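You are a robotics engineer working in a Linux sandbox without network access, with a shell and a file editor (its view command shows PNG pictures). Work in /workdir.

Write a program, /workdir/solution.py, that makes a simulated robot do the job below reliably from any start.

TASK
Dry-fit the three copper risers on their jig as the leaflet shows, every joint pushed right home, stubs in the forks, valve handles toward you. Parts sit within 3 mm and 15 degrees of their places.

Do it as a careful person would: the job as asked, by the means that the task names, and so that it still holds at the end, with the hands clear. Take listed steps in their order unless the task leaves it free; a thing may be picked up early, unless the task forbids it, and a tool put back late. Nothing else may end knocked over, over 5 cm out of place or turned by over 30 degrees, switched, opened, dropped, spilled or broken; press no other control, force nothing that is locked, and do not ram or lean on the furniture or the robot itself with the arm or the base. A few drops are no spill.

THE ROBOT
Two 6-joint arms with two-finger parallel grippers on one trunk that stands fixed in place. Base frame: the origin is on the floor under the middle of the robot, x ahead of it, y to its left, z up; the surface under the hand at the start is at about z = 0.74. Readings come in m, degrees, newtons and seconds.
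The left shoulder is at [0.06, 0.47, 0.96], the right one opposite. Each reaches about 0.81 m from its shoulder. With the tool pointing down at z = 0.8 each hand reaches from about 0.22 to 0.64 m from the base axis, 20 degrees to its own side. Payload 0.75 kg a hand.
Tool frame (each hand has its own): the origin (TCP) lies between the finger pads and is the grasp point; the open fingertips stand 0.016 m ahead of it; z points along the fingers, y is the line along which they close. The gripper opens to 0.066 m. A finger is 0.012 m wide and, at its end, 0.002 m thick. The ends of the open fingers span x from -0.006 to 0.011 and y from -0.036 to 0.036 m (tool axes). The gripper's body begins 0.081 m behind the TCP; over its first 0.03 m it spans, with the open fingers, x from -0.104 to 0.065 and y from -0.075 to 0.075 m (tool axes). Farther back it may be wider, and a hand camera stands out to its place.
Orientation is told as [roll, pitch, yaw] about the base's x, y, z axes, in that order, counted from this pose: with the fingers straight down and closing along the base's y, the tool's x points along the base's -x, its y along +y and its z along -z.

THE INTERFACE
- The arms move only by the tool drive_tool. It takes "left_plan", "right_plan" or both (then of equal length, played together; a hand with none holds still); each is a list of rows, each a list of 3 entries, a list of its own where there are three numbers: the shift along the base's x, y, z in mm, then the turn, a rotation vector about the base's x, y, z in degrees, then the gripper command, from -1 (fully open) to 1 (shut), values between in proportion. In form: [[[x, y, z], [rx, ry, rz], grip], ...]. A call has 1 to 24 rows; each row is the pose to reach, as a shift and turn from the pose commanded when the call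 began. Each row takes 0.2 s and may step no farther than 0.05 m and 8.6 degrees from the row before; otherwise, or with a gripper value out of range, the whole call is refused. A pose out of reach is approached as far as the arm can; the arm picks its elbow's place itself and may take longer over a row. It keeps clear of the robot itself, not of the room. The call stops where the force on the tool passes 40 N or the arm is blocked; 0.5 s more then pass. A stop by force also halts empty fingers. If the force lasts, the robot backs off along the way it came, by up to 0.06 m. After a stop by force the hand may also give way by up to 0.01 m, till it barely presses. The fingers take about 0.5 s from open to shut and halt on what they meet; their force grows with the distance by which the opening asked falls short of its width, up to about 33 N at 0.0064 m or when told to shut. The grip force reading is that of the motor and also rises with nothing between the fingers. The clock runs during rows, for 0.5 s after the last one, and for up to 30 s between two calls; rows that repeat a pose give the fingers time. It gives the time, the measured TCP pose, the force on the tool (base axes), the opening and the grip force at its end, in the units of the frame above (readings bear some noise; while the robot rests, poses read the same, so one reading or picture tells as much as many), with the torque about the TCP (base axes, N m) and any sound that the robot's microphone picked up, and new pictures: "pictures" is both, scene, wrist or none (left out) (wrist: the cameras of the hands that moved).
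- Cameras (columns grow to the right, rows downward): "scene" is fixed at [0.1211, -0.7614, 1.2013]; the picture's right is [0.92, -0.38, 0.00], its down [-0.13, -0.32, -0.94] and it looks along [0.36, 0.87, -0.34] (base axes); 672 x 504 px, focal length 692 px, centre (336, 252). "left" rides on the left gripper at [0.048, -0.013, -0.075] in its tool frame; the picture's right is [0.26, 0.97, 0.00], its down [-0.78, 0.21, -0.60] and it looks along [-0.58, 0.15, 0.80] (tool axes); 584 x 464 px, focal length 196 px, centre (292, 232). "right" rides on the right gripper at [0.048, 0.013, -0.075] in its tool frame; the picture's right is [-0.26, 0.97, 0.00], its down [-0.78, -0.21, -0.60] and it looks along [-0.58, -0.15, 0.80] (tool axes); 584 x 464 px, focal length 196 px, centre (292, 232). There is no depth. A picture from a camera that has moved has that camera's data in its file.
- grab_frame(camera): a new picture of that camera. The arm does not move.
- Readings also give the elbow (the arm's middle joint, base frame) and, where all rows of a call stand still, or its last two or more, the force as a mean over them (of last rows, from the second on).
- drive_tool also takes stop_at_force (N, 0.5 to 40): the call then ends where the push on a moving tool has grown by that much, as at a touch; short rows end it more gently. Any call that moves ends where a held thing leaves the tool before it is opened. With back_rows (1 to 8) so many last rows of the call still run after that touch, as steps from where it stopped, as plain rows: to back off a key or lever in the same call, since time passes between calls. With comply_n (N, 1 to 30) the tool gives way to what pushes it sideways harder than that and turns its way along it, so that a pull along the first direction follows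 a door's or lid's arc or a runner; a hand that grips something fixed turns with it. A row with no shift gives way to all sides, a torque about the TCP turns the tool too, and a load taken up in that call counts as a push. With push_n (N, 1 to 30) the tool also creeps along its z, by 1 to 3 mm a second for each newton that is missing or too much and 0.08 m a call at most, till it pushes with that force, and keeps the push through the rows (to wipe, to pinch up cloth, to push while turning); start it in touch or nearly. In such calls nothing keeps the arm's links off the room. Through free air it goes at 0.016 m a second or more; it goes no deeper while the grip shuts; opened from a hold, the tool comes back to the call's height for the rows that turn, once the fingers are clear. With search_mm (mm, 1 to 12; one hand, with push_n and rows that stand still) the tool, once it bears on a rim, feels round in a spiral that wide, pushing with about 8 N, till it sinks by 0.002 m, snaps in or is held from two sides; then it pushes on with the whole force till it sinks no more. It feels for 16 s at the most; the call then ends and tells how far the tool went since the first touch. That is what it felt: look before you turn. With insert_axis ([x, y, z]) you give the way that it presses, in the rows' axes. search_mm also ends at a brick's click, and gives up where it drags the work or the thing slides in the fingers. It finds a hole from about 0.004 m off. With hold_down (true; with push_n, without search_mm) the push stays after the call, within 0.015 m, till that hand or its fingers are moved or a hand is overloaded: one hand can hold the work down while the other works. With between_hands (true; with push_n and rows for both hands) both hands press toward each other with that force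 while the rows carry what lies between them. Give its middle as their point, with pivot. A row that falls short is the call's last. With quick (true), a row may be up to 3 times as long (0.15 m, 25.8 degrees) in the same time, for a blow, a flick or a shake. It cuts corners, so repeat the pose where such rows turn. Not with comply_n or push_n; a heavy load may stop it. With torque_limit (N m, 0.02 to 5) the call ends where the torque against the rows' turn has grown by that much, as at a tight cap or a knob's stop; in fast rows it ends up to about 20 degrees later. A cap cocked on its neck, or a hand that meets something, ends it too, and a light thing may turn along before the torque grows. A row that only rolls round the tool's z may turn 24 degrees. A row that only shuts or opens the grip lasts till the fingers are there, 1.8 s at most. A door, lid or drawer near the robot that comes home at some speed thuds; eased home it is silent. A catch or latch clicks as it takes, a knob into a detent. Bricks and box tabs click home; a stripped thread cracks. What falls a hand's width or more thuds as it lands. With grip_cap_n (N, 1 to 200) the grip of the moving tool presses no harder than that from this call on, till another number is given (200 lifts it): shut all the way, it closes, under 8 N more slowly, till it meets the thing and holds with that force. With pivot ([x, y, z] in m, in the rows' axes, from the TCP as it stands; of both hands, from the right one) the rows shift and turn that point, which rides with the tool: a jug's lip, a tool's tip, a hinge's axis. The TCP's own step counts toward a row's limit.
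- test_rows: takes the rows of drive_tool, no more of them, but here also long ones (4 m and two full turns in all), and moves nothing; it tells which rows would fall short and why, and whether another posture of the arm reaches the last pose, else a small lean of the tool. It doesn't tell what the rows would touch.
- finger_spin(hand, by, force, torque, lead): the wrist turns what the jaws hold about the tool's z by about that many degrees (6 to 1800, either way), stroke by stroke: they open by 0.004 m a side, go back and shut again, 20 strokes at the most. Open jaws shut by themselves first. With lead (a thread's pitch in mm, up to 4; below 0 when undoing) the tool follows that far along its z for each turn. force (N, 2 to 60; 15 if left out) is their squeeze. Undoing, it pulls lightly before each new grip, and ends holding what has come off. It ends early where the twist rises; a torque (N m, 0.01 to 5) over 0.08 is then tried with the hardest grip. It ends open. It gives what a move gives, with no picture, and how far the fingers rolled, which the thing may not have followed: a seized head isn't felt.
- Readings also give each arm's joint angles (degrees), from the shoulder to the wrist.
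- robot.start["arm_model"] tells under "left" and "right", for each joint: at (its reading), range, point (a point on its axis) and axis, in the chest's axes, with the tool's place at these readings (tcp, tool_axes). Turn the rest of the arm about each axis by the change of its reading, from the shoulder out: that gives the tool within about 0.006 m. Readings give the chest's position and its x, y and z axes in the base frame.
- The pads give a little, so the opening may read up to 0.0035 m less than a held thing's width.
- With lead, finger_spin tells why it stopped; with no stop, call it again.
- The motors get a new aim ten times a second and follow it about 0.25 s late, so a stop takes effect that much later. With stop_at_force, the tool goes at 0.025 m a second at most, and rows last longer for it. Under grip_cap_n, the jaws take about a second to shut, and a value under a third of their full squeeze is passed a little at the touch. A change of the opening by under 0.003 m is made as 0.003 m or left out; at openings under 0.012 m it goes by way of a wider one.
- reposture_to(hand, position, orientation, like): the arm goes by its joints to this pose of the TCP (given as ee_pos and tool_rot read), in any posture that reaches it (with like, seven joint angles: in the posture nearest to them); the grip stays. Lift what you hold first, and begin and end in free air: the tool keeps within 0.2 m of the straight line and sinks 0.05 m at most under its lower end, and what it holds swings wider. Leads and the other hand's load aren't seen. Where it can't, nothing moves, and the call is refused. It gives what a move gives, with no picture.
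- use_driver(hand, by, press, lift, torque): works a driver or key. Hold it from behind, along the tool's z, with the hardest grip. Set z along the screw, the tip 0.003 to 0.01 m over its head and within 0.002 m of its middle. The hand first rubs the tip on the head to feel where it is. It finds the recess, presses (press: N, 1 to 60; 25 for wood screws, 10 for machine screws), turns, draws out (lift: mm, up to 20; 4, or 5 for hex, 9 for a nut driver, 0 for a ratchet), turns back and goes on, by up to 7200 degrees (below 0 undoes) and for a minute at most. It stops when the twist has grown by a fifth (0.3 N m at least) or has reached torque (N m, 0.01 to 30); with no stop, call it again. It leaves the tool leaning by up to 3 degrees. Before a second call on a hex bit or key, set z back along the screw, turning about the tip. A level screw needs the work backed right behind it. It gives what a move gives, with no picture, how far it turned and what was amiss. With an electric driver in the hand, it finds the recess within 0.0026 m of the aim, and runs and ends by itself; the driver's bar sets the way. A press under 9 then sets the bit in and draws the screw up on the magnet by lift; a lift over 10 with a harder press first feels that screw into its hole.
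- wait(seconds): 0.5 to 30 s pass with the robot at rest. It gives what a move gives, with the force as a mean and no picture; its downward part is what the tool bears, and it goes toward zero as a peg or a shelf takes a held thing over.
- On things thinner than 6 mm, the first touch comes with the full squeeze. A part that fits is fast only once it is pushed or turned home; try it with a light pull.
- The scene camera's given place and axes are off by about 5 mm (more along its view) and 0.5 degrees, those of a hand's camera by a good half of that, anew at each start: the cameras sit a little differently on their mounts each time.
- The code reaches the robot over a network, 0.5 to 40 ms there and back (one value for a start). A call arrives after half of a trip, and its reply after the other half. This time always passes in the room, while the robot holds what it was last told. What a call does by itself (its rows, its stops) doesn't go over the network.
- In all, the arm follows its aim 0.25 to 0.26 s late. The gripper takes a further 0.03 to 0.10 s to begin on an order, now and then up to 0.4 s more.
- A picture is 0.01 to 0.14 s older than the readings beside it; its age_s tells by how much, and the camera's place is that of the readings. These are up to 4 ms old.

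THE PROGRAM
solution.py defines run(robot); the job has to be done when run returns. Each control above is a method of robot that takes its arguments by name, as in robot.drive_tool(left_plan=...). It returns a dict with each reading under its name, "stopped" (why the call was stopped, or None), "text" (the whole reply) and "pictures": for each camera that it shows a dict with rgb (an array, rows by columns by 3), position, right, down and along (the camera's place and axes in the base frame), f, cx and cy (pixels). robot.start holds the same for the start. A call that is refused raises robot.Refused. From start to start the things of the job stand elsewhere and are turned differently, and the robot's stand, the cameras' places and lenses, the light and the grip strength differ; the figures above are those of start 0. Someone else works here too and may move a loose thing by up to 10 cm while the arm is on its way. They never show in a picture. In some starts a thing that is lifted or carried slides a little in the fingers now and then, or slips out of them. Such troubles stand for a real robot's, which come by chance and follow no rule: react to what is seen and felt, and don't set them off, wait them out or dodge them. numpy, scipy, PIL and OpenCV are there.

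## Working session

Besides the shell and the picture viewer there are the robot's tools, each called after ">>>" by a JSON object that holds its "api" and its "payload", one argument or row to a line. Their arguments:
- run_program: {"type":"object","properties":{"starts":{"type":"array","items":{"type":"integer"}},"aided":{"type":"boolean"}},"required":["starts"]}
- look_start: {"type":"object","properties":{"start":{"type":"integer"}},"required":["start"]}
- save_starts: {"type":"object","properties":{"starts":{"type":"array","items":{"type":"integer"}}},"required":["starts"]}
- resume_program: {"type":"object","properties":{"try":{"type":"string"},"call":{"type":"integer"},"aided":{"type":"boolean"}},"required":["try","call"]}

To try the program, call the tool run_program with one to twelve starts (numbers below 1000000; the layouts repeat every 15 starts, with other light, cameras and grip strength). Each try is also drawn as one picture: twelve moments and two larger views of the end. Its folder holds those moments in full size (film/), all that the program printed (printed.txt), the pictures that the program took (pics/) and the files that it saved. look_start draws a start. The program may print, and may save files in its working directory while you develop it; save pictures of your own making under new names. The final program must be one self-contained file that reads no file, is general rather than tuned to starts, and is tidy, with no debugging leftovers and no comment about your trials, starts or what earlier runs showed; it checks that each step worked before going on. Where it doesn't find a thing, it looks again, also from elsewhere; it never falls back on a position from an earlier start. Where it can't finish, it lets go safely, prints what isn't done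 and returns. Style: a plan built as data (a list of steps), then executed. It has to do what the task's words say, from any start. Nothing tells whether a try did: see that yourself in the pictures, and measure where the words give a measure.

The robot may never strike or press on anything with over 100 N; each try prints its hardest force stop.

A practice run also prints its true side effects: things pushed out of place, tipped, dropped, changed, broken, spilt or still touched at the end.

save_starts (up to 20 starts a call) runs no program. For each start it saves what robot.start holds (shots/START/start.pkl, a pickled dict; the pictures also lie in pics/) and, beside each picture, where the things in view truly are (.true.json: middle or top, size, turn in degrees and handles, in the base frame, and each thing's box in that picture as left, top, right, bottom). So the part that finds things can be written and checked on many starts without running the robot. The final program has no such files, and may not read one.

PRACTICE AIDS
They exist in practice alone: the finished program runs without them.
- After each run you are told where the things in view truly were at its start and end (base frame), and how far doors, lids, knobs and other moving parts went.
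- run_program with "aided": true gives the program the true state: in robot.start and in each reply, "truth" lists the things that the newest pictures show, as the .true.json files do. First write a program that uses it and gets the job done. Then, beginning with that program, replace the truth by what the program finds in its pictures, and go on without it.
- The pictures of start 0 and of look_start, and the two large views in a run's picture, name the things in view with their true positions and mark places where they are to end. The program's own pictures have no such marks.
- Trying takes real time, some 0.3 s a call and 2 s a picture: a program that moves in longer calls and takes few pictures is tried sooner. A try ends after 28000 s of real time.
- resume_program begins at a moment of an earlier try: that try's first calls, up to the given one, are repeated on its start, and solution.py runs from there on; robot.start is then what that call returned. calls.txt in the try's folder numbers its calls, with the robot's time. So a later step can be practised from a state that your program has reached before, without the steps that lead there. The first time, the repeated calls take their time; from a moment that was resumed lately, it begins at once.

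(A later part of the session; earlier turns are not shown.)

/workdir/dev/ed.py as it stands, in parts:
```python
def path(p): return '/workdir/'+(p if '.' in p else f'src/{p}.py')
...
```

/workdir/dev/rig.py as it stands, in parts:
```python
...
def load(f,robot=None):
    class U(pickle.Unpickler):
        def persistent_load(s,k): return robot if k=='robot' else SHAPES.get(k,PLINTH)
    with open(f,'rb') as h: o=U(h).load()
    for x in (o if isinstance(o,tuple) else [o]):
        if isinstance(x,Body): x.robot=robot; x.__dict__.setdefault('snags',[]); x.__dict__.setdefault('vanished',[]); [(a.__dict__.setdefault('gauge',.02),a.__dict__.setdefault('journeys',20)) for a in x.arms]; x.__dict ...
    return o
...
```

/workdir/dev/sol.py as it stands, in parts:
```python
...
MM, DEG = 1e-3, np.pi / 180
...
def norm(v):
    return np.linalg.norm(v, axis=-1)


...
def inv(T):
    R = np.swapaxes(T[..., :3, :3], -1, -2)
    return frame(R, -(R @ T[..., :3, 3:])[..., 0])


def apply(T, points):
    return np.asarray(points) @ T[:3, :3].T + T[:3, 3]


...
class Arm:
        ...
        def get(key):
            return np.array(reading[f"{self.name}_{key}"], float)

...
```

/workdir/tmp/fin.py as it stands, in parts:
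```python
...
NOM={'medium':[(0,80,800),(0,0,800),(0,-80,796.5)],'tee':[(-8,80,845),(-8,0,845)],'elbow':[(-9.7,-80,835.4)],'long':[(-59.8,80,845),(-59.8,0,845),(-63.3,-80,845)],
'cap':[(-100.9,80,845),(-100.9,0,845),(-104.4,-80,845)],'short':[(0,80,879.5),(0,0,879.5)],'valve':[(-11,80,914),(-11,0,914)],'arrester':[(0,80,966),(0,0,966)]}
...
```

```bash
cd /workdir && cat tmp/fin.py && OMP_NUM_THREADS=1 python3 tmp/fin.py runs/045_start45 runs/045_start46 runs/045_start47 runs/045_start53 | cut -c1-250
```

```text
"final truth against the nominal places"
import sys,pickle,re,numpy as np
NOM={'medium':[(0,80,800),(0,0,800),(0,-80,796.5)],'tee':[(-8,80,845),(-8,0,845)],'elbow':[(-9.7,-80,835.4)],'long':[(-59.8,80,845),(-59.8,0,845),(-63.3,-80,845)],
'cap':[(-100.9,80,845),(-100.9,0,845),(-104.4,-80,845)],'short':[(0,80,879.5),(0,0,879.5)],'valve':[(-11,80,914),(-11,0,914)],'arrester':[(0,80,966),(0,0,966)]}
def judge(T,x0,y0):
    out=[];worst=0
    for t in T:
        k=next((k for k in NOM if k in t['name']),None)
        if not k: continue
        c=np.array(t['centre'])*1e3-(x0,y0,0); d=c-np.array(NOM[k]); i=np.linalg.norm(d,axis=1).argmin(); e=np.linalg.norm(d[i]); worst=max(worst,e)
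        if e>1.9: out.append(f"{'HCR'[i] if k!='elbow' else 'R'}-{k}({d[i][0]:.0f},{d[i][1]:.0f},{d[i][2]:.0f})={e:.1f}")
    return worst,out
if __name__=='__main__':
  for run in sys.argv[1:]:
    log=pickle.load(open(f'/workdir/runs/{run}/log.pkl','rb')); L=open(f'/workdir/runs/{run}/exp.txt').read().split('\n')
    jig=[float(x) for x in re.search(r'jig \[ *([-\d.]+) +([-\d.]+)',[l for l in L if 'survey jig' in l][0]).groups()]
    x0=round((jig[0]-545)/50)*50+545; y0=round(jig[1]/50)*50
    T=next(x[2]['truth'] for x in log[::-1] if x[2].get('truth')); w,o=judge(T,x0,y0)
    print(run,len(log),len(T),f'worst {w:.1f}',*o)
  File "/workdir/tmp/fin.py", line 15, in <module>
    log=pickle.load(open(f'/workdir/runs/{run}/log.pkl','rb')); L=open(f'/workdir/runs/{run}/exp.txt').read().split('\n')
                    ~~~~^^^^^^^^^^^^^^^^^^^^^^^^^^^^^^^^^^^^^
FileNotFoundError: [Errno 2] No such file or directory: '/workdir/runs/runs/045_start45/log.pkl'
```

```bash
cd /workdir && OMP_NUM_THREADS=1 python3 tmp/fin.py 045_start45 045_start46 045_start47 045_start53 $(ls runs | grep "^04[34]_") 2>&1 | cut -c1-250; for r in 045_start45 045_start46 045_start47 045_start53; do grep -A0 "fault" runs/$r/exp.txt | tail -1 | cut -c1-330; done
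```

```text
045_start45 949 16 worst 2.8 R-long(2,-1,0)=2.5 R-cap(2,-1,-1)=2.8
045_start46 861 16 worst 2.6 R-cap(1,2,-1)=2.6
045_start47 1136 16 worst 2.0 R-cap(1,-1,-1)=2.0
045_start53 962 16 worst 2.3 R-long(2,0,0)=2.3
Traceback (most recent call last):
  File "/workdir/tmp/fin.py", line 15, in <module>
    log=pickle.load(open(f'/workdir/runs/{run}/log.pkl','rb')); L=open(f'/workdir/runs/{run}/exp.txt').read().split('\n')
                    ~~~~^^^^^^^^^^^^^^^^^^^^^^^^^^^^^^^^^^^^^
FileNotFoundError: [Errno 2] No such file or directory: '/workdir/runs/043_start4/log.pkl'
[948 2559s]   fault None 0.66 0.51 long[0.7 -0.9 -0.2|0 1 -0] cap[1.4 -1.0 -0.5|0 3 -1] rel -0.6 medi(546,-80,797 t2 y-74) elbo(537,-80,836 t90 y91) cap(443,-81,844 t91 y90) long(484,-81,845 t89 y87)
[860 2166s]   fault None 0.67 0.55 long[-0.2 1.5 0.2|0 -1 -1] cap[0.6 1.7 -1.1|0 0 -1] rel -0.9 medi(546,20,797 t1 y-12) elbo(536,20,836 t90 y89) cap(442,22,844 t91 y-90) long(483,21,845 t89 y82)
[1135 3035s]   fault None 0.64 0.55 long[0.2 -0.1 1.3|-0 -3 0] cap[0.9 -0.9 -0.4|-0 -2 1] rel -0.6 medi(596,20,797 t1 y-82) elbo(587,20,836 t90 y91) cap(492,19,844 t91 y90) long(533,19,845 t89 y-87)
[961 2660s]   fault None 0.71 0.55 long[0.1 0.8 0.3|0 -1 0] cap[0.1 0.8 -0.3|-0 -2 -2] rel -0.0 medi(546,-80,797 t1 y18) elbo(537,-80,836 t90 y90) cap(442,-80,844 t91 y-90) long(484,-80,845 t89 y-61)
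```

```bash
cd /workdir && cat > tmp/bias.py <<'E'
import sys; sys.path.insert(0,'/workdir/dev'); sys.path.insert(0,'/workdir/tmp')
from rig import *
import glob,re
from fin import NOM
for run in sys.argv[1:]:
    cp=sorted(glob.glob(f'/workdir/runs/{run}/cp*.pkl'))[-1]; j=load(cp)
    log=pickle.load(open(f'/workdir/runs/{run}/log.pkl','rb')); T=next(x[2]['truth'] for x in log[::-1] if x[2].get('truth'))
    jig=j.jig.T[:3,3]/MM; x0=round((jig[0]-545)/50)*50+545; y0=round(jig[1]/50)*50
    print(run)
    for key,p in j.mounted.items():
        if key[1] not in('cap','long tube','elbow','arrester'): continue
        nominal=apply(inv(j.jig.T)@j.places[key],p.shape.middle)/MM+(0,0,758)
        est=apply(inv(j.jig.T),p.middle)/MM+(0,0,758)
        C=np.array([t['centre'] for t in T])*1e3-(x0,y0,0); c=C[norm(C-est).argmin()]
        print('  ',key,'nom',nominal.round(1),'est',(est-nominal).round(1),'true',(c-nominal).round(1))
E
OMP_NUM_THREADS=1 python3 tmp/bias.py 045_start45 045_start46 045_start47 045_start53; python3 -c "
import pickle
log=pickle.load(open('/workdir/runs/045_start45/log.pkl','rb')); T=next(x[2]['truth'] for x in log[::-1] if x[2].get('truth')); print(T[6]); print(T[7])"; cat start0/pics/000_scene.json | head -30 | cut -c1-300; ls shots | head -3; ls shots/0 shots/0/pics
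```

```text
045_start45
   ('return', 'elbow') nom [ -9.9 -79.9 835.7] est [ 0.8 -0.3 -0. ] true [ 1.9 -0.1  0.3]
   ('cold', 'long tube') nom [-59.8   0.1 845.6] est [-0.6 -1.1  0. ] true [-0.2 -1.1 -0.6]
   ('hot', 'long tube') nom [-59.8  80.1 845.6] est [-1.4 -0.4 -0.3] true [-1.2 -0.1 -0.6]
   ('return', 'long tube') nom [-63.3 -79.9 845.6] est [ 0.7 -0.9 -0.2] true [ 2.3 -1.1 -0.6]
   ('cold', 'cap') nom [-100.8    0.1  845.6] est [-0.5 -1.2 -0.5] true [-1.2 -1.1 -0.6]
   ('hot', 'cap') nom [-100.9   80.1  845.6] est [-1.4 -0.5 -0.4] true [-1.1 -1.1 -0.6]
   ('return', 'cap') nom [-104.4  -79.9  845.6] est [ 1.4 -1.  -0.5] true [ 2.4 -1.1 -1.6]
   ('cold', 'arrester') nom [  0.   -0.  966.1] est [0.3 0.5 0.4] true [-1.  80.  -0.1]
   ('hot', 'arrester') nom [ -0.   80.  966.1] est [-1.   0.5  0.9] true [-1.   0.  -0.1]
045_start46
   ('return', 'elbow') nom [ -9.9 -79.9 835.7] est [ 1.4 -0.3  0.3] true [ 0.9 -0.1  0.3]
   ('cold', 'long tube') nom [-59.8   0.1 845.6] est [-2.2  0.7  0.1] true [-0.2  0.9 -0.6]
   ('hot', 'long tube') nom [-59.8  80.1 845.6] est [-1.7  0.1 -0.1] true [-0.2 -0.1 -0.6]
   ('return', 'long tube') nom [-63.3 -79.9 845.6] est [-0.2  1.5  0.2] true [ 1.3  0.9 -0.6]
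   ('cold', 'cap') nom [-100.8    0.1  845.6] est [-1.4  1.   0.5] true [-1.2  0.9 -0.6]
   ('hot', 'cap') nom [-100.8   80.1  845.6] est [-0.9  0.1 -0. ] true [-1.2 -0.1 -0.6]
   ('return', 'cap') nom [-104.3  -79.9  845.6] est [ 0.6  1.7 -1.1] true [ 1.3  1.9 -1.6]
   ('cold', 'arrester') nom [ -0.    0.  966.1] est [-1.1 -0.4  0.7] true [-1.  -0.  -0.1]
   ('hot', 'arrester') nom [ -0.   80.  966.1] est [-0.6 -0.2  0.5] true [-11.    0.  -52.1]
045_start47
   ('return', 'elbow') nom [ -9.9 -79.9 835.7] est [ 0.1 -0.2  0.1] true [ 1.9 -0.1  0.3]
   ('cold', 'long tube') nom [-59.8   0.1 845.6] est [-0.8 -0.1 -0.5] true [-1.2 -0.1 -0.6]
   ('hot', 'long tube') nom [-59.8  80.1 845.6] est [-0.6 -0.2  0.1] true [-0.2 -0.1 -0.6]
   ('return', 'long tube') nom [-63.3 -79.9 845.6] est [ 0.2 -0.1  1.3] true [ 1.3 -1.1 -0.6]
   ('cold', 'cap') nom [-100.9    0.1  845.6] est [-1.3  1.3 -0.2] true [-1.1  0.9 -0.6]
   ('hot', 'cap') nom [-100.9   80.1  845.6] est [-0.1  0.1 -0.2] true [-0.1 -0.1 -0.6]
   ('return', 'cap') nom [-104.3  -79.9  845.6] est [ 0.9 -0.9 -0.4] true [ 1.3 -1.1 -1.6]
   ('cold', 'arrester') nom [ -0.   -0.  966.2] est [-0.3  0.1  0.6] true [-1.   0.  -0.1]
   ('hot', 'arrester') nom [ -0.   80.  966.1] est [-0.9  1.6  0.8] true [-12.    1.  -52.1]
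045_start53
   ('return', 'elbow') nom [ -9.9 -79.9 835.7] est [ 0.4 -0.6 -0. ] true [ 1.9 -0.1  0.3]
   ('cold', 'long tube') nom [-59.8   0.1 845.6] est [-1.5  0.  -0.2] true [-1.2 -0.1 -0.6]
   ('hot', 'long tube') nom [-59.8  80.1 845.6] est [-1.7 -0.2  0. ] true [-1.2 -0.1 -0.6]
   ('return', 'long tube') nom [-63.3 -79.9 845.6] est [0.1 0.8 0.3] true [ 2.3 -0.1 -0.6]
   ('cold', 'cap') nom [-100.9    0.1  845.6] est [-1.2  0.5 -0.7] true [-1.1 -0.1 -0.6]
   ('hot', 'cap') nom [-100.9   80.1  845.6] est [-1.2 -0.2 -0.2] true [-1.1 -0.1 -0.6]
   ('return', 'cap') nom [-104.4  -79.9  845.6] est [ 0.1  0.8 -0.3] true [ 1.4 -0.1 -1.6]
   ('cold', 'arrester') nom [ -0.    0.  966.2] est [-0.6  0.7  0.7] true [-1.  80.  -0.1]
   ('hot', 'arrester') nom [ -0.   80.  966.2] est [-0.   0.6  0.5] true [-1.   0.  -0.2]
{'name': 'long cut tube', 'centre': [0.484, -0.081, 0.845], 'size': [0.016, 0.016, 0.095], 'yaw': 87.0, 'tilt': 89, 'foot_top_z': [0.834, 0.855]}
{'name': 'bright end cap', 'centre': [0.443, 0.079, 0.845], 'size': [0.017, 0.017, 0.015], 'yaw': 90.0, 'tilt': 90, 'foot_top_z': [0.834, 0.856]}
{"position": [0.1211, -0.7614, 1.2013], "right": [0.9248, -0.3805, 0.0], "down": [-0.1297, -0.3152, -0.9401], "along": [0.3577, 0.8694, -0.3408], "f": 692.4, "cx": 336.0, "cy": 252.0, "age_s": 0.085}
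0
1
10
shots/0:
pics
start.pkl

shots/0/pics:
000_left.json
000_left.png
000_left.true.json
000_right.json
000_right.png
000_right.true.json
000_scene.json
000_scene.png
000_scene.true.json
```

```bash
cd /workdir && cat src/f_plan.py && cat build.py && awk 'length>125{print FILENAME":"FNR": "length}' src/*.py
```

```text
# ---------------------------------------------------------------- planning

BERTHS = (28 * MM, 15 * MM, 15 * MM, 8 * MM)
GAPE, ROOM = 11 * MM, 2.5 * MM
BACK_OFF = 40 * MM
CLEARING, DETOUR = 9, 4


def route(arm, goal, things, berth):
    """Postures that lead to the goal and give the things a berth, found on a random road map; or None."""
    ends = np.array([arm.q, goal])
    tips, opening = arm.pose(ends)[:, :3, 3], max(arm.width, 0)
    at_ends = arm.movers(ends, opening)
    touched = [thing for thing in things if clearance(at_ends, [thing], MM).min() < 0]
    groups = [[thing for thing in things if thing not in touched]] + [[thing] for thing in touched]
    leeways = [clearance(at_ends, group, berth) - 1.5 * MM for group in groups]

    def sound(q):
        """Near the ends the berth narrows to what it is there."""
        movers, gain = arm.movers(q, opening), 0.15 * norm(arm.pose(q)[:, None, :3, 3] - tips)
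        return np.all([clearance(movers, group, berth) >= (leeway + gain).min(1).clip(max=berth - 2 * MM)
                       for group, leeway in zip(groups, leeways)], axis=0)

    def between(a, b):
        travel = norm(np.diff(arm.pose(np.linspace(a, b, 6))[:, :3, 3], axis=0)).sum() + 0.12 * np.abs(b - a)[3:].max()
        return np.linspace(a, b, int(travel / (9 * MM)) + 2)[1:]

    @cache
    def is_open(*edge):
        return sound(between(*nodes[list(edge)])).all()

    nodes = ends
    if is_open(0, 1):
        return between(*ends)
    share = np.clip(RNG.uniform(-0.4, 1.4, (300, 1)), 0, 1)
    share = np.clip(share + RNG.normal(size=(300, 6)) * share * (1 - share), 0, 1)
    T = arm.pose(ends[0] + share * (ends[1] - ends[0]))
    up, back, inward = RNG.uniform(-0.3, 1, (3, 300, 1)).clip(0) ** 2 * np.array([0.24, 0.14, 0.18])[:, None, None]
    nodes = arm.solve(shift(up * Z - back * T[:, :3, 2] + inward * unit(arm.shoulder - T[:, :3, 3]) * (1, 1, 0)) @ T)
    nodes = np.vstack([nodes[np.isfinite(strain(nodes)) & (up + back + inward > 15 * MM)[:, 0]], PARK])
    nodes = np.vstack([ends, nodes[sound(nodes)]])
    lengths = norm((nodes[:, None] - nodes) * (0.5, 0.5, 0.35, 0.15, 0.2, 0.1)) ** 2 + 0.08 ** 2
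    for _ in range(120):
        previous, path = dijkstra(lengths, indices=1, return_predecessors=True)[1], [0]
        if previous[0] < 0:
            break
        while path[-1] != 1:
            path.append(previous[path[-1]])
        shut = [edge for edge in zip(path, path[1:]) if not is_open(*edge)]
        for a, b in shut:
            lengths[a, b] = lengths[b, a] = 0
            lengths[[a, b]] *= 1.1
        if not shut:
            legs = []
            while len(path) > 1:
                far = next(i for i in range(len(path) - 1, 0, -1) if is_open(path[0], path[i]))
                legs.append(between(nodes[path[0]], nodes[path[far]]))
                path = path[far:]
            return np.vstack(legs)
    return None


class Station:
    """Where a part is taken or left: the poses it may have there, each at a cost, and the shifts by which it comes and goes.

    `fixed` things must not be touched; `movable` ones can be cleared away first, at a price.
    `snags` are arms and tool frames that have led to trouble. `care` prices a graze, and a stretched arm, which is less exact.
    `dip` lets the lower finger of a hand that leans sideways reach the bench before the jaws are shut.
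    """

    def __init__(self, kind, poses, way, bench, fixed, movable, snags, costs=0.0, care=0, dip=0):
        self.kind, self.poses, self.way, self.bench, self.fixed, self.movable = kind, poses, way, bench, fixed, movable
        self.snags, self.costs, self.care, self.dip, self.tables = snags, costs + np.zeros(len(poses)), care, dip, {}

    def tools(self, grasps, poses):
        """Tool frames and the jaws' openings, for pairs of grasp and pose numbers."""
        return self.poses[poses] @ self.kind.grasps.tool[grasps], self.kind.grasps.width[grasps] + GAPE

    def stops(self, grasps, poses):
        """The same on the whole way in and out."""
        T, openings = self.tools(grasps, poses)
        return (np.vstack([T @ shift(-back * BACK_OFF * Z) for back in (0, 0.4, 1)] + [shift(offset) @ T for offset in self.way]),
                np.concatenate([openings] * 3 + [openings - GAPE] * len(self.way)))

    @cached_property
    def pairs(self):
        """The pairs of grasp and pose that keep the hand off the bench, their tool frames and their costs."""
        upward = self.kind.grasps.tool[:, :3, 2] @ self.poses[:, 2, :3].T
        grasps, poses = np.nonzero(upward < 0.35)
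        T, openings = self.tools(grasps, poses)
        height = lowest(inv(self.bench) @ T, openings)
        keep = height > -self.dip * np.abs(T[:, 2, 1])
        return grasps[keep], poses[keep], T[keep], (self.costs[poses] + 2 * np.clip(1 - height / (4 * MM), 0, None) ** 2)[keep]

    def table(self, arm):
        """Cost of each grasp at each pose, by reach alone at first, and which have been checked for room."""
        if arm not in self.tables:
            grasps, poses, T, costs = self.pairs
            for tool in (tool for owner, tool in self.snags if owner is arm):
                costs = costs + 4 * np.exp(-(((T - tool)[:, :3] / (0.7, 0.7, 0.7, 40 * MM)) ** 2).sum((1, 2)))
            near = norm(T[:, :3, 3] - HAND * T[:, :3, 2] - arm.shoulder) < UPPER + FORE
            cost = np.full((len(self.kind.grasps), len(self.poses)), np.inf)
            q = arm.solve(T[near])
            cost[grasps[near], poses[near]] = costs[near] + strain(q) + self.care * (25 * DEG / (q[:, 2] - CRANK)) ** 2
            self.tables[arm] = cost, np.zeros(cost.shape, bool)
        return self.tables[arm]

    def check(self, arm, grasps):
        """Add the cost of the way and of tight room to the best poses of some grasps."""
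        cost, checked = self.table(arm)
        grasps, poses = np.repeat(grasps, min(3, len(self.poses))), np.argsort(cost[grasps], 1, "stable")[:, :3].ravel()
        fresh = ~checked[grasps, poses] & np.isfinite(cost[grasps, poses])
        grasps, poses = grasps[fresh], poses[fresh]
        if fresh.any():
            T, openings = self.stops(grasps, poses)
            q = arm.solve(T)
            strains, movers = strain(q).reshape(-1, len(grasps)), arm.movers(np.nan_to_num(q), openings, False)
            cost[grasps, poses] += strains.max(0) - strains[0] + 6 * np.clip(np.nan_to_num(
                np.ptp(q.reshape(-1, len(grasps), 6), axis=0).max(1)) - 35 * DEG, 0, None)
            for things, least, price in ((self.fixed, -2 * MM, np.inf), (self.movable, ROOM, CLEARING)):
                room = clearance(movers, things, 7 * MM).reshape(-1, len(grasps)).min(0)
                cost[grasps, poses] += np.where(room > least, 5 * (1 - room / (7 * MM)) ** 3 + 2 * self.care * (room < 0), price)
            checked[grasps, poses] = True


class Visit:
    """A hand's call at a station: the part's pose, the tool's frame, the jaws' opening, its sweep and what lies in it."""

    def __init__(self, station, arm, grasp, pose):
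        pair = np.array([grasp]), np.array([pose])
        (self.tool,), (self.opening,) = station.tools(*pair)
        T, openings = station.stops(*pair)
        movers = arm.movers(arm.solve(T), openings, False)
        self.pose, self.way = station.poses[pose], station.way
        self.sweep = np.vstack([placed(frames[:, None], shape.bunches.mean(1)).reshape(-1, 3) for shape, frames in movers])
        self.blockers = [thing for thing in station.movable if clearance(movers, [thing], 2 * ROOM).min() <= ROOM]


Move = namedtuple("Move", "cost arm grasp visits")


def bound(arms, stations, merit):
    return min((merit + sum(station.table(arm)[0].min(1) for station in stations)).min() for arm in arms)


def choose_grasp(arms, stations, merit, limit=np.inf):
    """The cheapest arm and grasp that serve all the stations, if cheaper than the limit."""
    best = None
    for arm in sorted(arms, key=lambda arm: bound([arm], stations, merit)):
        tables = [station.table(arm) for station in stations]
        while True:
            total = merit + sum(cost.min(1) for cost, _ in tables)
            order = np.argsort(total)[:min(16, (total < limit).sum())]
            if not len(order):
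                break
            grasp = order[0]
            poses = [cost[grasp].argmin() for cost, _ in tables]
            unchecked = [station for station, (_, checked), pose in zip(stations, tables, poses) if not checked[grasp, pose]]
            if not unchecked:
                visits = [Visit(station, arm, grasp, pose) for station, pose in zip(stations, poses)]
                limit, best = total[grasp], Move(total[grasp], arm, grasp, visits)
                break
            unchecked[0].check(arm, order)
    return best


def viewpoints(arm, probes, things, screens, taste, distances, count=50000):
    """Postures from which the camera sees the probes well, the best first. `taste` prices the directions toward the eye."""
    spot, lens = probes.mean(0), twisted(arm.lens, arm.mount)
    way, far = unit(RNG.normal(size=(count, 3))), np.exp(RNG.uniform(*np.log(distances), count))
    eyes = spot + way * far[:, None]
    R = leaning(*RNG.uniform((-180, 0, -180), (180, 105, 180), (count, 3)).T * DEG)
    sight = lens[:3, :3] @ unit(np.c_[RNG.uniform(-0.8, 0.8, count), RNG.uniform(-0.8, 0.2, count), np.ones(count)]).T
    R = swing((R @ sight.T[..., None])[..., 0], -way) @ R
    T = frame(R, eyes - R @ lens[:3, 3])
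    q = arm.solve(T)
    cost = strain(q) + taste(way) + (far / distances[0]) ** 2 + 0.15 * norm(np.nan_to_num(q) - arm.q)
    order, found = np.argsort(cost)[:np.isfinite(cost).sum()], []
    for batch in np.array_split(order[:1500], 10) + np.array_split(order[1500::5], 10):
        if not len(batch) or len(found) > 3 and cost[batch[0]] > min(found)[0]:
            break
        room = clearance(arm.movers(q[batch], arm.width), things, 25 * MM)
        batch, room = batch[room > 10 * MM], room[room > 10 * MM]
        local = placed(inv(T[batch])[:, None], probes)
        unseen = (hidden(probes + 0 * local, eyes[batch, None], screens) | hidden(local, lens[:3, 3], fingers(arm.width), 3 * MM)
                  | (np.abs(project(lens, 1, local)) > (1.3, 1.05)).any(-1))
        found += zip(cost[batch] + 8 * unseen.mean(1) + (1 - room / (25 * MM)) ** 2, batch)
    return [q[i] for _, i in sorted(found)[:4]]
import glob,sys
s=''.join(open(f).read() for f in sorted(glob.glob('/workdir/src/[a-z]_*.py')))
open('/workdir/dev/sol.py','w').write(s)
if 'final' in sys.argv: open('/workdir/solution.py','w').write(s)
src/b_shapes.py:283: 126
src/b_shapes.py:309: 130
src/b_shapes.py:323: 133
src/b_shapes.py:325: 131
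src/b_shapes.py:331: 131
src/c_arms.py:235: 127
src/d_vision.py:135: 131
src/e_survey.py:116: 131
src/e_survey.py:173: 132
src/e_survey.py:186: 129
src/e_survey.py:188: 130
src/e_survey.py:195: 130
src/e_survey.py:220: 126
src/f_plan.py:69: 127
src/f_plan.py:84: 130
src/f_plan.py:95: 127
src/f_plan.py:124: 129
src/f_plan.py:187: 129
src/g_job.py:32: 128
src/g_job.py:205: 137
src/g_job.py:209: 134
src/g_job.py:212: 132
src/g_job.py:216: 128
src/g_job.py:226: 137
src/g_job.py:239: 127
src/g_job.py:275: 133
src/g_job.py:286: 130
src/h_work.py:121: 127
src/h_work.py:155: 126
src/h_work.py:191: 127
src/h_work.py:238: 127
src/h_work.py:322: 131
src/h_work.py:339: 132
src/h_work.py:349: 129
```

```bash
cd /workdir && cat src/d_vision.py src/e_survey.py
```

```text
# ---------------------------------------------------------------- pictures

CELL, GRAIN = 2.5 * MM, 0.45 * MM
TONES = np.float32([[0.2, 1.6, 0.5], [0.2, -1.6, 0.5], [0.2, 0, -1]])


def project(T, focus, points):
    """Where a camera at T sees points, in pixels from the picture's centre."""
    local = placed(inv(T), points)
    return focus * local[..., :2] / np.maximum(local[..., 2:], 1e-4)


def sample(image, pixels):
    flat = pixels.reshape(-1, 2).astype(np.float32)
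    padded = np.pad(flat, ((0, -len(flat) % 1024), (0, 0))).reshape(-1, 1024, 2)
    values = cv2.remap(image, padded, None, cv2.INTER_LINEAR, borderMode=cv2.BORDER_REPLICATE)
    return values.reshape(-1, *image.shape[2:])[:len(flat)].reshape(pixels.shape[:-1] + image.shape[2:])


class View:
    """A hand camera's picture, where it was taken from, and the parts of the robot that stood in it."""

    def __init__(self, picture, arm, other):
        self.rgb, self.focus, self.centre = picture["rgb"], picture["f"], np.array([picture["cx"], picture["cy"]]) - 0.5
        self.arm, self.counted, self.T = arm, arm.counted, arm.camera()
        self.screens = arm.things()[1:3] + other.things()

    @cached_property
    def colours(self):
        return cv2.GaussianBlur(self.rgb.astype(np.float32), (0, 0), 0.6) + 20

    @property
    def tones(self):
        return np.log(self.colours) @ TONES

    @property
    def eye(self):
        return self.T[:3, 3]

    def pixels(self, points):
        return project(self.T, self.focus, points) + self.centre

    def frames(self, points):
        return (np.abs(project(self.T, self.focus, points)) < self.centre - 4).all(-1)

    def covered(self, things):
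        """The pixels that show these things."""
        mask = np.zeros(self.rgb.shape[:2], np.uint8)
        for thing in things:
            for solid in thing.shape.solids:
                corners = apply(thing.T, solid.corners)
                if (apply(inv(self.T), corners)[:, 2] > 5 * MM).all():
                    cv2.fillConvexPoly(mask, cv2.convexHull(self.pixels(corners).clip(-3e4, 3e4).astype(np.int32)), 1)
        return mask

    @cached_property
    def unscreened(self):
        return 1 - cv2.dilate(self.covered(self.screens), np.ones((7, 7)))

    def mat_share(self, part):
        """How much of a part's place in the picture has the green of the bare mat."""
        _, redness, warmth = (np.log(self.colours[self.covered([part]) * self.unscreened > 0]) @ TONES).T
        return ((redness < -0.15) & (warmth > -0.25)).sum() / (len(redness) + 20)

    def like_most(self, mask, near, far):
        """How much each pixel is like the usual colour within a mask."""
        if mask.sum() < 200:
            return np.zeros(mask.shape, np.float32)
        tones = self.tones
        apart = norm((tones - np.median(tones[mask][::7], axis=0)) * np.float32([0.2, 1, 1]))
        return np.clip((far - apart) / (far - near), 0, 1) * self.unscreened

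    def from_above(self, image, T, size):
        """An image of this view, thrown on a chart of `size` cells in the xy plane of T."""
        K = np.array([[self.focus, 0, self.centre[0]], [0, self.focus, self.centre[1]], [0, 0, 1]])
        H = K @ (inv(self.T) @ T)[:3, [1, 0, 3]] * (CELL, CELL, 1)
        ahead = H[2, 0] * np.arange(size[1]) + H[2, 1] * np.arange(size[0])[:, None] + H[2, 2] > 0.02
        return ahead * cv2.warpPerspective(np.float32(image), H, size[::-1], flags=cv2.INTER_LINEAR | cv2.WARP_INVERSE_MAP)

    def edges(self, thing, things, reach, step):
        """Search across a thing's visible outline, in steps of a pixel or, close up, of GRAIN.

        Gives the outline's points, their steps per metre, and the offsets and strengths of the edges near them.
        """
        points, directions = thing.shape.outline(thing.T, self.eye, step)
        seen = self.frames(points)
        for screens, grow in (([thing], -0.25 * MM), (self.screens, 1.5 * MM), ([t for t in things if t is not thing], 0)):
            if seen.any():
                seen[seen] = ~hidden(points[seen], self.eye, screens, grow)
        if seen.sum() < 3:
            return None
        points, at = points[seen], self.pixels(points[seen])
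        along = unit(self.pixels(points + 1e-4 * directions[seen]) - at)
        across = along[:, ::-1] * (1, -1)
        gain = np.stack([((self.pixels(points + 1e-4 * e) - at) * across).sum(1) / 1e-4 for e in np.eye(3)], 1)
        coarse = np.maximum(norm(gain) * GRAIN, 1)[:, None]
        steps, across, gain = np.arange(-reach - 1, reach + 1.25, 0.5), across * coarse, gain / coarse
        line = at[:, None] + steps[:, None] * across[:, None]
        colours = sum(sample(self.colours, line + k * along[:, None]) for k in (-1, 0, 1)) / 3
        slope = norm((colours[:, 2:] - colours[:, :-2]) / uniform_filter1d(colours, 17, 1, mode="nearest")[:, 1:-1] @ TONES)
        before, here, after = slope[:, :-2], slope[:, 1:-1], slope[:, 2:]
        peak = (here >= before) & (here > after)
        offsets = steps[2:-2] + peak * 0.25 * (before - after) / np.minimum(before - 2 * here + after, -1e-6)
        return points, gain, offsets, peak * here ** 2 / (here ** 2 + 0.06 ** 2)


def spread(axes, mm, degrees, lever=(0, 0, 0)):
    """Root of a frame's covariance: shifts along and turns about the axes, through a point at `lever` from it."""
    root = block_diag(axes * np.multiply(mm, MM), axes * np.multiply(degrees, DEG))
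    root[:3, 3:] = np.cross(lever, root[3:, 3:].T).T
    return root


def fit(views, things, loose, landmarks=(), shaky=(1, 0.25), reach=15):
    """Move the loose things (each with its spread), and the views a little, till outlines lie on edges.

    Tells for each loose thing the share of its outline that was found.
    """
    movers = list(loose) + views
    roots = list(loose.values()) + [spread(np.eye(3), *shaky)] * len(views)
    starts, state = [m.T for m in movers], np.zeros(6 * len(movers))
    slots = {m: slice(6 * i, 6 * i + 6) for i, m in enumerate(movers)}
    for span in (reach, 4):
        rows = []
        for view, thing in itertools.product(views, [*loose, *landmarks]):
            found = view.edges(thing, things, span, (1.5 if thing in loose else 4) * MM)
            if found:
                points, gain, offsets, weights = found
                J = np.zeros((len(points), len(state)))
                for m, sign in ((view, -1), (thing, 1)):
                    if m in slots:
                        J[:, slots[m]] = sign * np.c_[gain, np.cross(points - m.T[:3, 3], gain)] @ roots[movers.index(m)]
                rows.append((J, offsets, weights, np.full(len(J), movers.index(thing) if thing in loose else -1), [view] * len(J)))
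        if not rows:
            return dict.fromkeys(loose, 0)
        J, offsets, weights, owner, seer = map(np.concatenate, zip(*rows))

        def relax(step, use, part, blurs):
            j, o, w, step = J[use], offsets[use], weights[use], step.copy()
            for blur in blurs:
                misses = o - (j @ step)[:, None]
                pull = w * np.exp(-0.5 * (misses / blur) ** 2)
                total = pull.sum(1)
                scaled = j[:, part].T * (0.5 / (total + 0.2))
                H = (scaled * total) @ j[:, part] + np.eye(len(scaled))
                step[part] += np.linalg.solve(H, scaled @ (pull * misses).sum(1) - (state + step)[part])
            return np.log1p(5 * total.clip(max=1)).sum() - ((state + step)[part] ** 2).sum(), step, total

        step = relax(0 * state, owner < 0, slice(None), (2, 2, 1.5, 1.5, 1, 1) if span == reach else (1,))[1]
        for i, thing in enumerate(loose if span == reach else ()):
            use, shifts = owner == i, np.arange(-span, span + 0.1, 0.25)
            use &= use.cumsum() % (use.sum() // 1000 + 1) == 0
            merit = np.log1p(5 * (weights[use, :, None] * np.exp(-0.3 * (offsets[use, :, None] - shifts) ** 2)).max(1))
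            for trusted in (None, *views) if len(views) == 2 else (None,):
                j = J[use & (seer == trusted)][:, slots[thing]]
                guesses, scatter = np.tile(step, (1200, 1)), np.linalg.cholesky(np.linalg.inv(np.eye(6) + 0.1 * j.T @ j))
                guesses[1:, slots[thing]] += 1.4 * RNG.normal(size=(1199, 6)) @ scatter.T
                at = np.clip(np.rint((guesses @ J[use].T + span) * 4), 0, len(shifts) - 1).astype(int)
                score = merit[np.arange(use.sum()), at].sum(1) - (guesses ** 2).sum(1)
                step = max((relax(guess, use, slots[thing], (1.5, 1.5, 1, 1, 0.8, 0.8, 0.8))
                            for guess in [step, *guesses[np.argsort(-score)[:8]]]), key=lambda result: result[0])[1]
        _, step, total = relax(step, owner > -2, slice(None), (1, 1, 0.8, 0.8, 0.7, 0.7))
        state = state + step
        for m, start, root in zip(movers, starts, roots):
            m.T = twisted(start, root @ state[slots[m]])
    return {thing: total[owner == i].clip(max=1).sum() / ((owner == i).sum() + 5) for i, thing in enumerate(loose)}


# ---------------------------------------------------------------- calibrating the arms

def match_features(views):
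    """Features seen twice: the numbers of the two views, and the rays in their cameras' axes."""
    sift, found = cv2.SIFT_create(2500, contrastThreshold=0.02, enable_precise_upscale=True), []
    for view in views:
        grey = cv2.cvtColor(view.rgb, cv2.COLOR_RGB2GRAY)
        dark = cv2.morphologyEx((grey < 0.45 * np.median(grey)).astype(np.uint8), cv2.MORPH_OPEN, np.ones((9, 9)))
        keys, marks = sift.detectAndCompute(grey, 1 - cv2.dilate(dark, np.ones((11, 11))))
        rays = np.c_[(np.array([key.pt for key in keys]) - view.centre) / view.focus, np.ones(len(keys))]
        found.append((unit(rays), np.sqrt(marks / marks.sum(1, keepdims=True))))
    pairs, rays = [], []
    for (a, (rays_a, marks_a)), (b, (rays_b, marks_b)) in itertools.combinations(enumerate(found), 2):
        alike, rows = marks_a @ marks_b.T, np.arange(len(marks_a))
        best = alike.argmax(1)
        first, mutual = alike[rows, best], alike.argmax(0)[best] == rows
        alike[rows, best] = 0
        sure = mutual & (1 - first < 0.5 * (1 - alike.max(1)))
        pairs.append(np.tile((a, b), (sure.sum(), 1)))
        rays.append(np.stack([rays_a[sure], rays_b[best[sure]]], 1))
    return np.vstack(pairs), np.vstack(rays)


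def calibrate(arms, views):
    """Find the joints' offsets and the cameras' mounts that make matching rays meet. Gives the points where they do."""
    pairs, rays = match_features(views)
    scale = np.tile([2 * DEG] * 6 + [3 * MM] * 3 + [0.3 * DEG] * 3, 2)

    def cast(state):
        for arm, values in zip(arms, (state * scale).reshape(2, 12)):
            arm.offset, arm.mount = values[:6], values[6:]
        for view in views:
            view.T = view.arm.camera(view.counted + view.arm.offset)
        T = np.array([view.T for view in views])[pairs]
        return T[..., :3, 3], np.einsum("nkij,nkj->nki", T[..., :3, :3], rays)

    def misses(state):
        eyes, ways = cast(state)
        normals = np.cross(unit(eyes[:, 1] - eyes[:, 0])[:, None], ways)
        return (normals[:, 0] * ways[:, 1]).sum(1) / norm(norm(normals))

    state, crowd = np.zeros(24), np.bincount(pairs @ (len(views), 1))[pairs @ (len(views), 1)]
    for blur in np.geomspace(3 * DEG, 0.1 * DEG, 14):
        miss = misses(state)
        J = np.stack([(misses(state + 1e-3 * e) - miss) / 1e-3 for e in np.eye(24)], 1)
        weighted = J.T / ((blur ** 2 + miss ** 2) ** 2 / blur ** 2 * (1 + crowd / 30))
        state -= np.linalg.solve(weighted @ J + np.eye(24), weighted @ miss + state)
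    sound = np.abs(misses(state)) < 0.15 * DEG
    if sound.sum() < 500:
        raise Trouble("too few features match between the pictures")
    eyes, ways = (a[sound] for a in cast(state))
    normal = np.cross(ways[:, 0], ways[:, 1])
    far = (np.cross(eyes[:, 1] - eyes[:, 0], ways[:, 1]) * normal).sum(1) / (normal * normal).sum(1)
    return (eyes[:, 0] + far[:, None] * ways[:, 0])[(norm(normal) > 0.2) & (far > 0.05)]


# ---------------------------------------------------------------- finding the furniture

def find_jig(views):
    """The jig's frame: first by its red, blue and green labels, then by its outline."""
    chart, size = shift((0.3, -0.4, BENCH_HEIGHT + BOARD * MM)), (200, 320)
    x, y, yaw = grid(np.arange(size[0]), np.arange(size[1]), np.arange(-20, 21, 4) * DEG)
    seen, score = sum(view.from_above(view.unscreened, chart, size) for view in views), 1
    for riser, tone, sign, least in (("hot", 1, 1, 0.8), ("cold", 2, -1, 0.25), ("return", 1, -1, 0.5)):
        share = sum(view.from_above((sign * view.tones[..., tone] > least) * view.unscreened, chart, size) for view in views)
        share = cv2.blur(share / (seen + 2), (19, 5)) - cv2.blur(share / (seen + 2), (31, 17))
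        label = np.c_[y, x] + (turn(2, yaw) @ (-68, RISERS[riser], 0))[:, 1::-1] * MM / CELL
        score = score * sample(share, label).clip(0)
    best = score.argmax()
    jig = Thing("jig", JIG, chart @ frame(turn(2, yaw[best]), (x[best] * CELL, y[best] * CELL, 0)))
    for doubt in (4, 2):
        share = fit(views, [jig], {jig: spread(np.eye(3), doubt, doubt / 8 * np.array([1, 1, 3]))}, shaky=(0.3, 0.08))[jig]
    if share < 0.4:
        raise Trouble("the jig is not to be seen")
    return jig.T


def wedge(foot, ys):
    """The room taken by a leaflet that leans back from a line on the bench."""
    return Hull([(foot + x, y, z) for x, z in ((0, -BOARD), (300, -BOARD), (300, 270), (166, 270)) for y in ys], False)


NEIGHBOURS += [Shape(wedge(102, (314, 800))), Shape(wedge(73, (-800, -280)))]
LEAFLET = Shape(wedge(-2, (-228, 228)))


def find_leaflet(points, jig):
    """The frame of the leaflet's foot, from the printed features behind the jig."""
    points = apply(inv(jig), points)
    points = points[(points[:, 0] > 0.04) & (np.abs(points[:, 1]) < 0.28) & (np.abs(points[:, 2] - 0.12) < 0.12)]
    points = points[::len(points) // 800 + 1]
    yaw, foot = grid(np.arange(-25, 25, 0.5) * DEG, np.arange(0.02, 0.3, 2 * MM))
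    ahead = np.c_[np.cos(yaw), np.sin(yaw)] @ points[:, :2].T - (points[:, 2] + BOARD * MM) * np.tan(30 * DEG)
    near = np.abs(ahead - foot[:, None]) < 4 * MM
    best = near.sum(1).argmax()
    middle = np.percentile(points[near[best]] @ turn(2, yaw[best])[:, 1], (2, 98)).mean()
    return jig @ frame(turn(2, yaw[best])) @ shift((foot[best], middle, 0))


# ---------------------------------------------------------------- finding the parts

SIZE, LAYER, LAYERS = (204, 284), 6 * MM, 17


def opaque(things):
    """The things whose shapes are true enough to tell what they hide."""
    return [thing for thing in things if thing.shape in (JIG, RACK, FLANGE, *KINDS.values())]


def on_bench(part, mm):
    """The spread of a part that rests on the bench. A standing valve may have tipped onto its handle."""
    if "valve" in part.name and part.T[2, 2] > 0.9:
        return spread(part.T[:3, :3], (mm, mm, 0.8), (1, 6, 6), -11 * MM * part.T[:3, 0])
    return spread(np.eye(3), (mm, mm, 0.8), (0.5, 0.5, 0.1 if part.shape.spins_freely(part.T) else 6), part.middle - part.T[:3, 3])


class Chart:
    """How solid the space over the bench is: what shows as mat or wood from most sides is empty."""

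    def __init__(self, views, jig):
        self.views, self.holes, self.T = views, jig @ RACK_HOLES, jig @ shift(np.array([-308, -320, -BOARD]) * MM)
        woods = [Thing("", Shape(shape.solids[0]), jig) for shape in (CRADLE, JIG, RACK)]
        tops = [wood.shape.solids[0].corners[:, 2].max() + BOARD * MM for wood in woods]
        empty, seen = np.zeros((2, LAYERS, *SIZE), np.float32)
        for view in views:
            masks, redness = [view.covered([wood]) for wood in woods], view.tones[..., 1] * view.unscreened
            mat = view.like_most(redness < -0.15, 0.12, 0.27)
            wood = view.like_most((redness > 0.15) & np.any(masks, 0), 0.06, 0.15)
            grounds = list(itertools.accumulate([mat] + [wood * mask for mask in masks], np.maximum))
            telling = view.unscreened * (1 - view.covered([Thing("", LABELS, jig)]))
            for k, z in enumerate((np.arange(LAYERS) + 0.6) * LAYER):
                empty[k] += view.from_above(grounds[np.searchsorted(tops, z)] * telling, self.T @ shift(z * Z), SIZE)
                seen[k] += view.from_above(telling, self.T @ shift(z * Z), SIZE)
        self.solid = np.pad((np.exp(-5 * empty / (seen + 1)) - 0.4) * (seen > 1.5), ((0, 5), (0, 0), (0, 0)))
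        self.floor = np.zeros(SIZE)
        for wood, top in zip(woods, tops):
            self.floor[self.cells(wood, 0)[1:]] = top

    def cells(self, thing, margin):
        """The cells within a margin of a thing."""
        corners = apply(inv(self.T) @ thing.T, np.vstack([s.corners for s in thing.shape.solids])) / (CELL, CELL, LAYER)
        x, y, k = grid(*[np.arange(max(int(low) - 2, 0), min(int(high) + 3, size))
                         for low, high, size in zip(corners.min(0), corners.max(0), (*SIZE, LAYERS))])
        inside = thing.shape.distance(apply(inv(thing.T) @ self.T, np.c_[x, y, k + 0.6] * (CELL, CELL, LAYER))) < margin
        return k[inside], x[inside], y[inside]

    def lacks(self, part):
        values = self.solid[self.cells(part, -1.5 * MM)]
        return len(values) > 0 and values.mean() < -0.25

    def explain(self, things):
        """Leave out what is known, and list the spots where something else stands on a floor."""
        taken = np.zeros(self.solid.shape, bool)
        for thing in things:
            taken[self.cells(thing, 1.5 * MM)] = True
        self.unknown, floor = self.solid * ~taken, np.rint(self.floor / LAYER).astype(int)
        spots = np.take_along_axis(self.unknown, floor[None] + 1, 0)[0] > 0
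        self.spots = np.c_[np.argwhere(spots), floor[spots]]

    def guesses(self, kind, rest, highest, count, tried):
        """The poses in which a resting part stands out best from its surroundings, with that contrast."""
        cells = np.stack(grid(np.arange(-24, 25), np.arange(-24, 25), np.arange(15)), 1)
        points = (cells + 0.6 * Z) * (CELL, CELL, LAYER)
        outside = kind.distance(apply(inv(rest), points))
        anchor = shift(-points[(outside < 0) & (cells[:, 2] == 1)].mean(0) * (1, 1, 0))
        core, shell = (RNG.permutation(points[mask])[:150] for mask in (outside < -MM, np.abs(outside - 5 * MM) < 2 * MM))
        weights = np.float32(np.r_[np.full(len(core), 1 / len(core)), np.full(len(shell), -1 / len(shell))])
        turns = frame(turn(2, np.arange(0, 1 if kind.spins_freely(rest) else 360, 8) * DEG)) @ anchor
        spots, strides = self.spots[self.spots[:, 2] <= highest], np.array([SIZE[1], 1, SIZE[0] * SIZE[1]])
        steps = [np.rint(apply(T, np.vstack([core, shell])) / (CELL, CELL, LAYER) - 0.6 * Z).astype(int) for T in turns]
        scores = np.array([self.unknown.take((spots @ strides)[:, None] + step @ strides, mode="wrap") @ weights for step in steps])
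        feet = np.c_[spots[:, :2] * CELL, self.floor[spots[:, 0], spots[:, 1]]]
        poses, scores = self.T @ shift(feet) @ turns[scores.argmax(0)] @ rest, scores.max(0)
        middles = placed(poses, kind.middle)
        for middle in tried:
            scores[norm(middles - middle) < 6 * MM] = 0
        while count and scores.max(initial=0) > 0.05:
            best, count = scores.argmax(), count - 1
            tried.append(middles[best])
            yield poses[best], scores[best]
            scores[norm(middles - middles[best]) < (15 if kind.round else 8) * MM] = 0

    def outlined(self, part, things):
        """Fit a resting part in the views that show it best. Gives the share of its outline found, less if it is barely seen."""
        points = apply(part.T, part.shape.skin[::len(part.shape.skin) // 12])
        shown = {view: np.mean(view.frames(points) & ~hidden(points, view.eye, view.screens[:2] + things)) for view in self.views}
        views = sorted(shown, key=lambda view: -shown[view] ** 2 / norm(view.eye - part.middle))[:6]
        share = fit(views, things, {part: on_bench(part, 2.5)}, shaky=(0.4, 0.1), reach=8)[part]
        return share * min(sum(shown.values()) / 1.8, 1)

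    def handle_colour(self, valve):
        points = apply(valve.T, valve.shape.solids[-1].surface(4 * MM))
        tones = np.log(np.vstack([sample(view.colours, view.pixels(points))[view.frames(points)] for view in self.views])) @ TONES
        return "red" if (tones[:, 1] > 0.9).sum() > (tones[:, 2] < -0.35).sum() else "blue"


def find_parts(chart, wanted, known, anyhow):
    """Look for parts by name: in their usual rests on the bench or in their holders, or else in any rest, on the jig too."""
    guesses, found, tried, screens = [], {}, {}, opaque(known)
    for effort in (3, 4, 6, 9):
        sure = [part for part, share in found.items() if share > 0.54]
        chart.explain(known + sure)
        for name in sorted(set(wanted)):
            kind, count = KINDS[name], wanted.count(name) - sum(part.name == name for part in sure)
            poses = [(hole, 0.7) for hole in chart.holes if name == "medium tube" and effort < 5]
            for i, rest in enumerate(kind.rests if anyhow else kind.rests[:name != "medium tube"]):
                if count:
                    poses += chart.guesses(kind, rest, 4 if anyhow else 1, count + effort, tried.setdefault((name, i), []))
            for pose, contrast in poses:
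                part = Thing(name, kind, pose)
                share = chart.outlined(part, screens + [other for other in found if not overlap(part, [other], 3 * MM)])
                solid = [thing for thing in known if thing.shape is not RACK or name != "medium tube"]
                if share > 0.42 + 0.08 * anyhow and not overlap(part, solid, 4 * MM):
                    if "valve" not in name or chart.handle_colour(part) in name:
                        guesses.append((share + 0.3 * contrast, part, share))
        found = {}
        for _, part, share in sorted(guesses, key=lambda guess: -guess[0]):
            if sum(other.name == part.name for other in found) < wanted.count(part.name) and not overlap(part, found, 3 * MM):
                found[part] = share
    return list(found)
```

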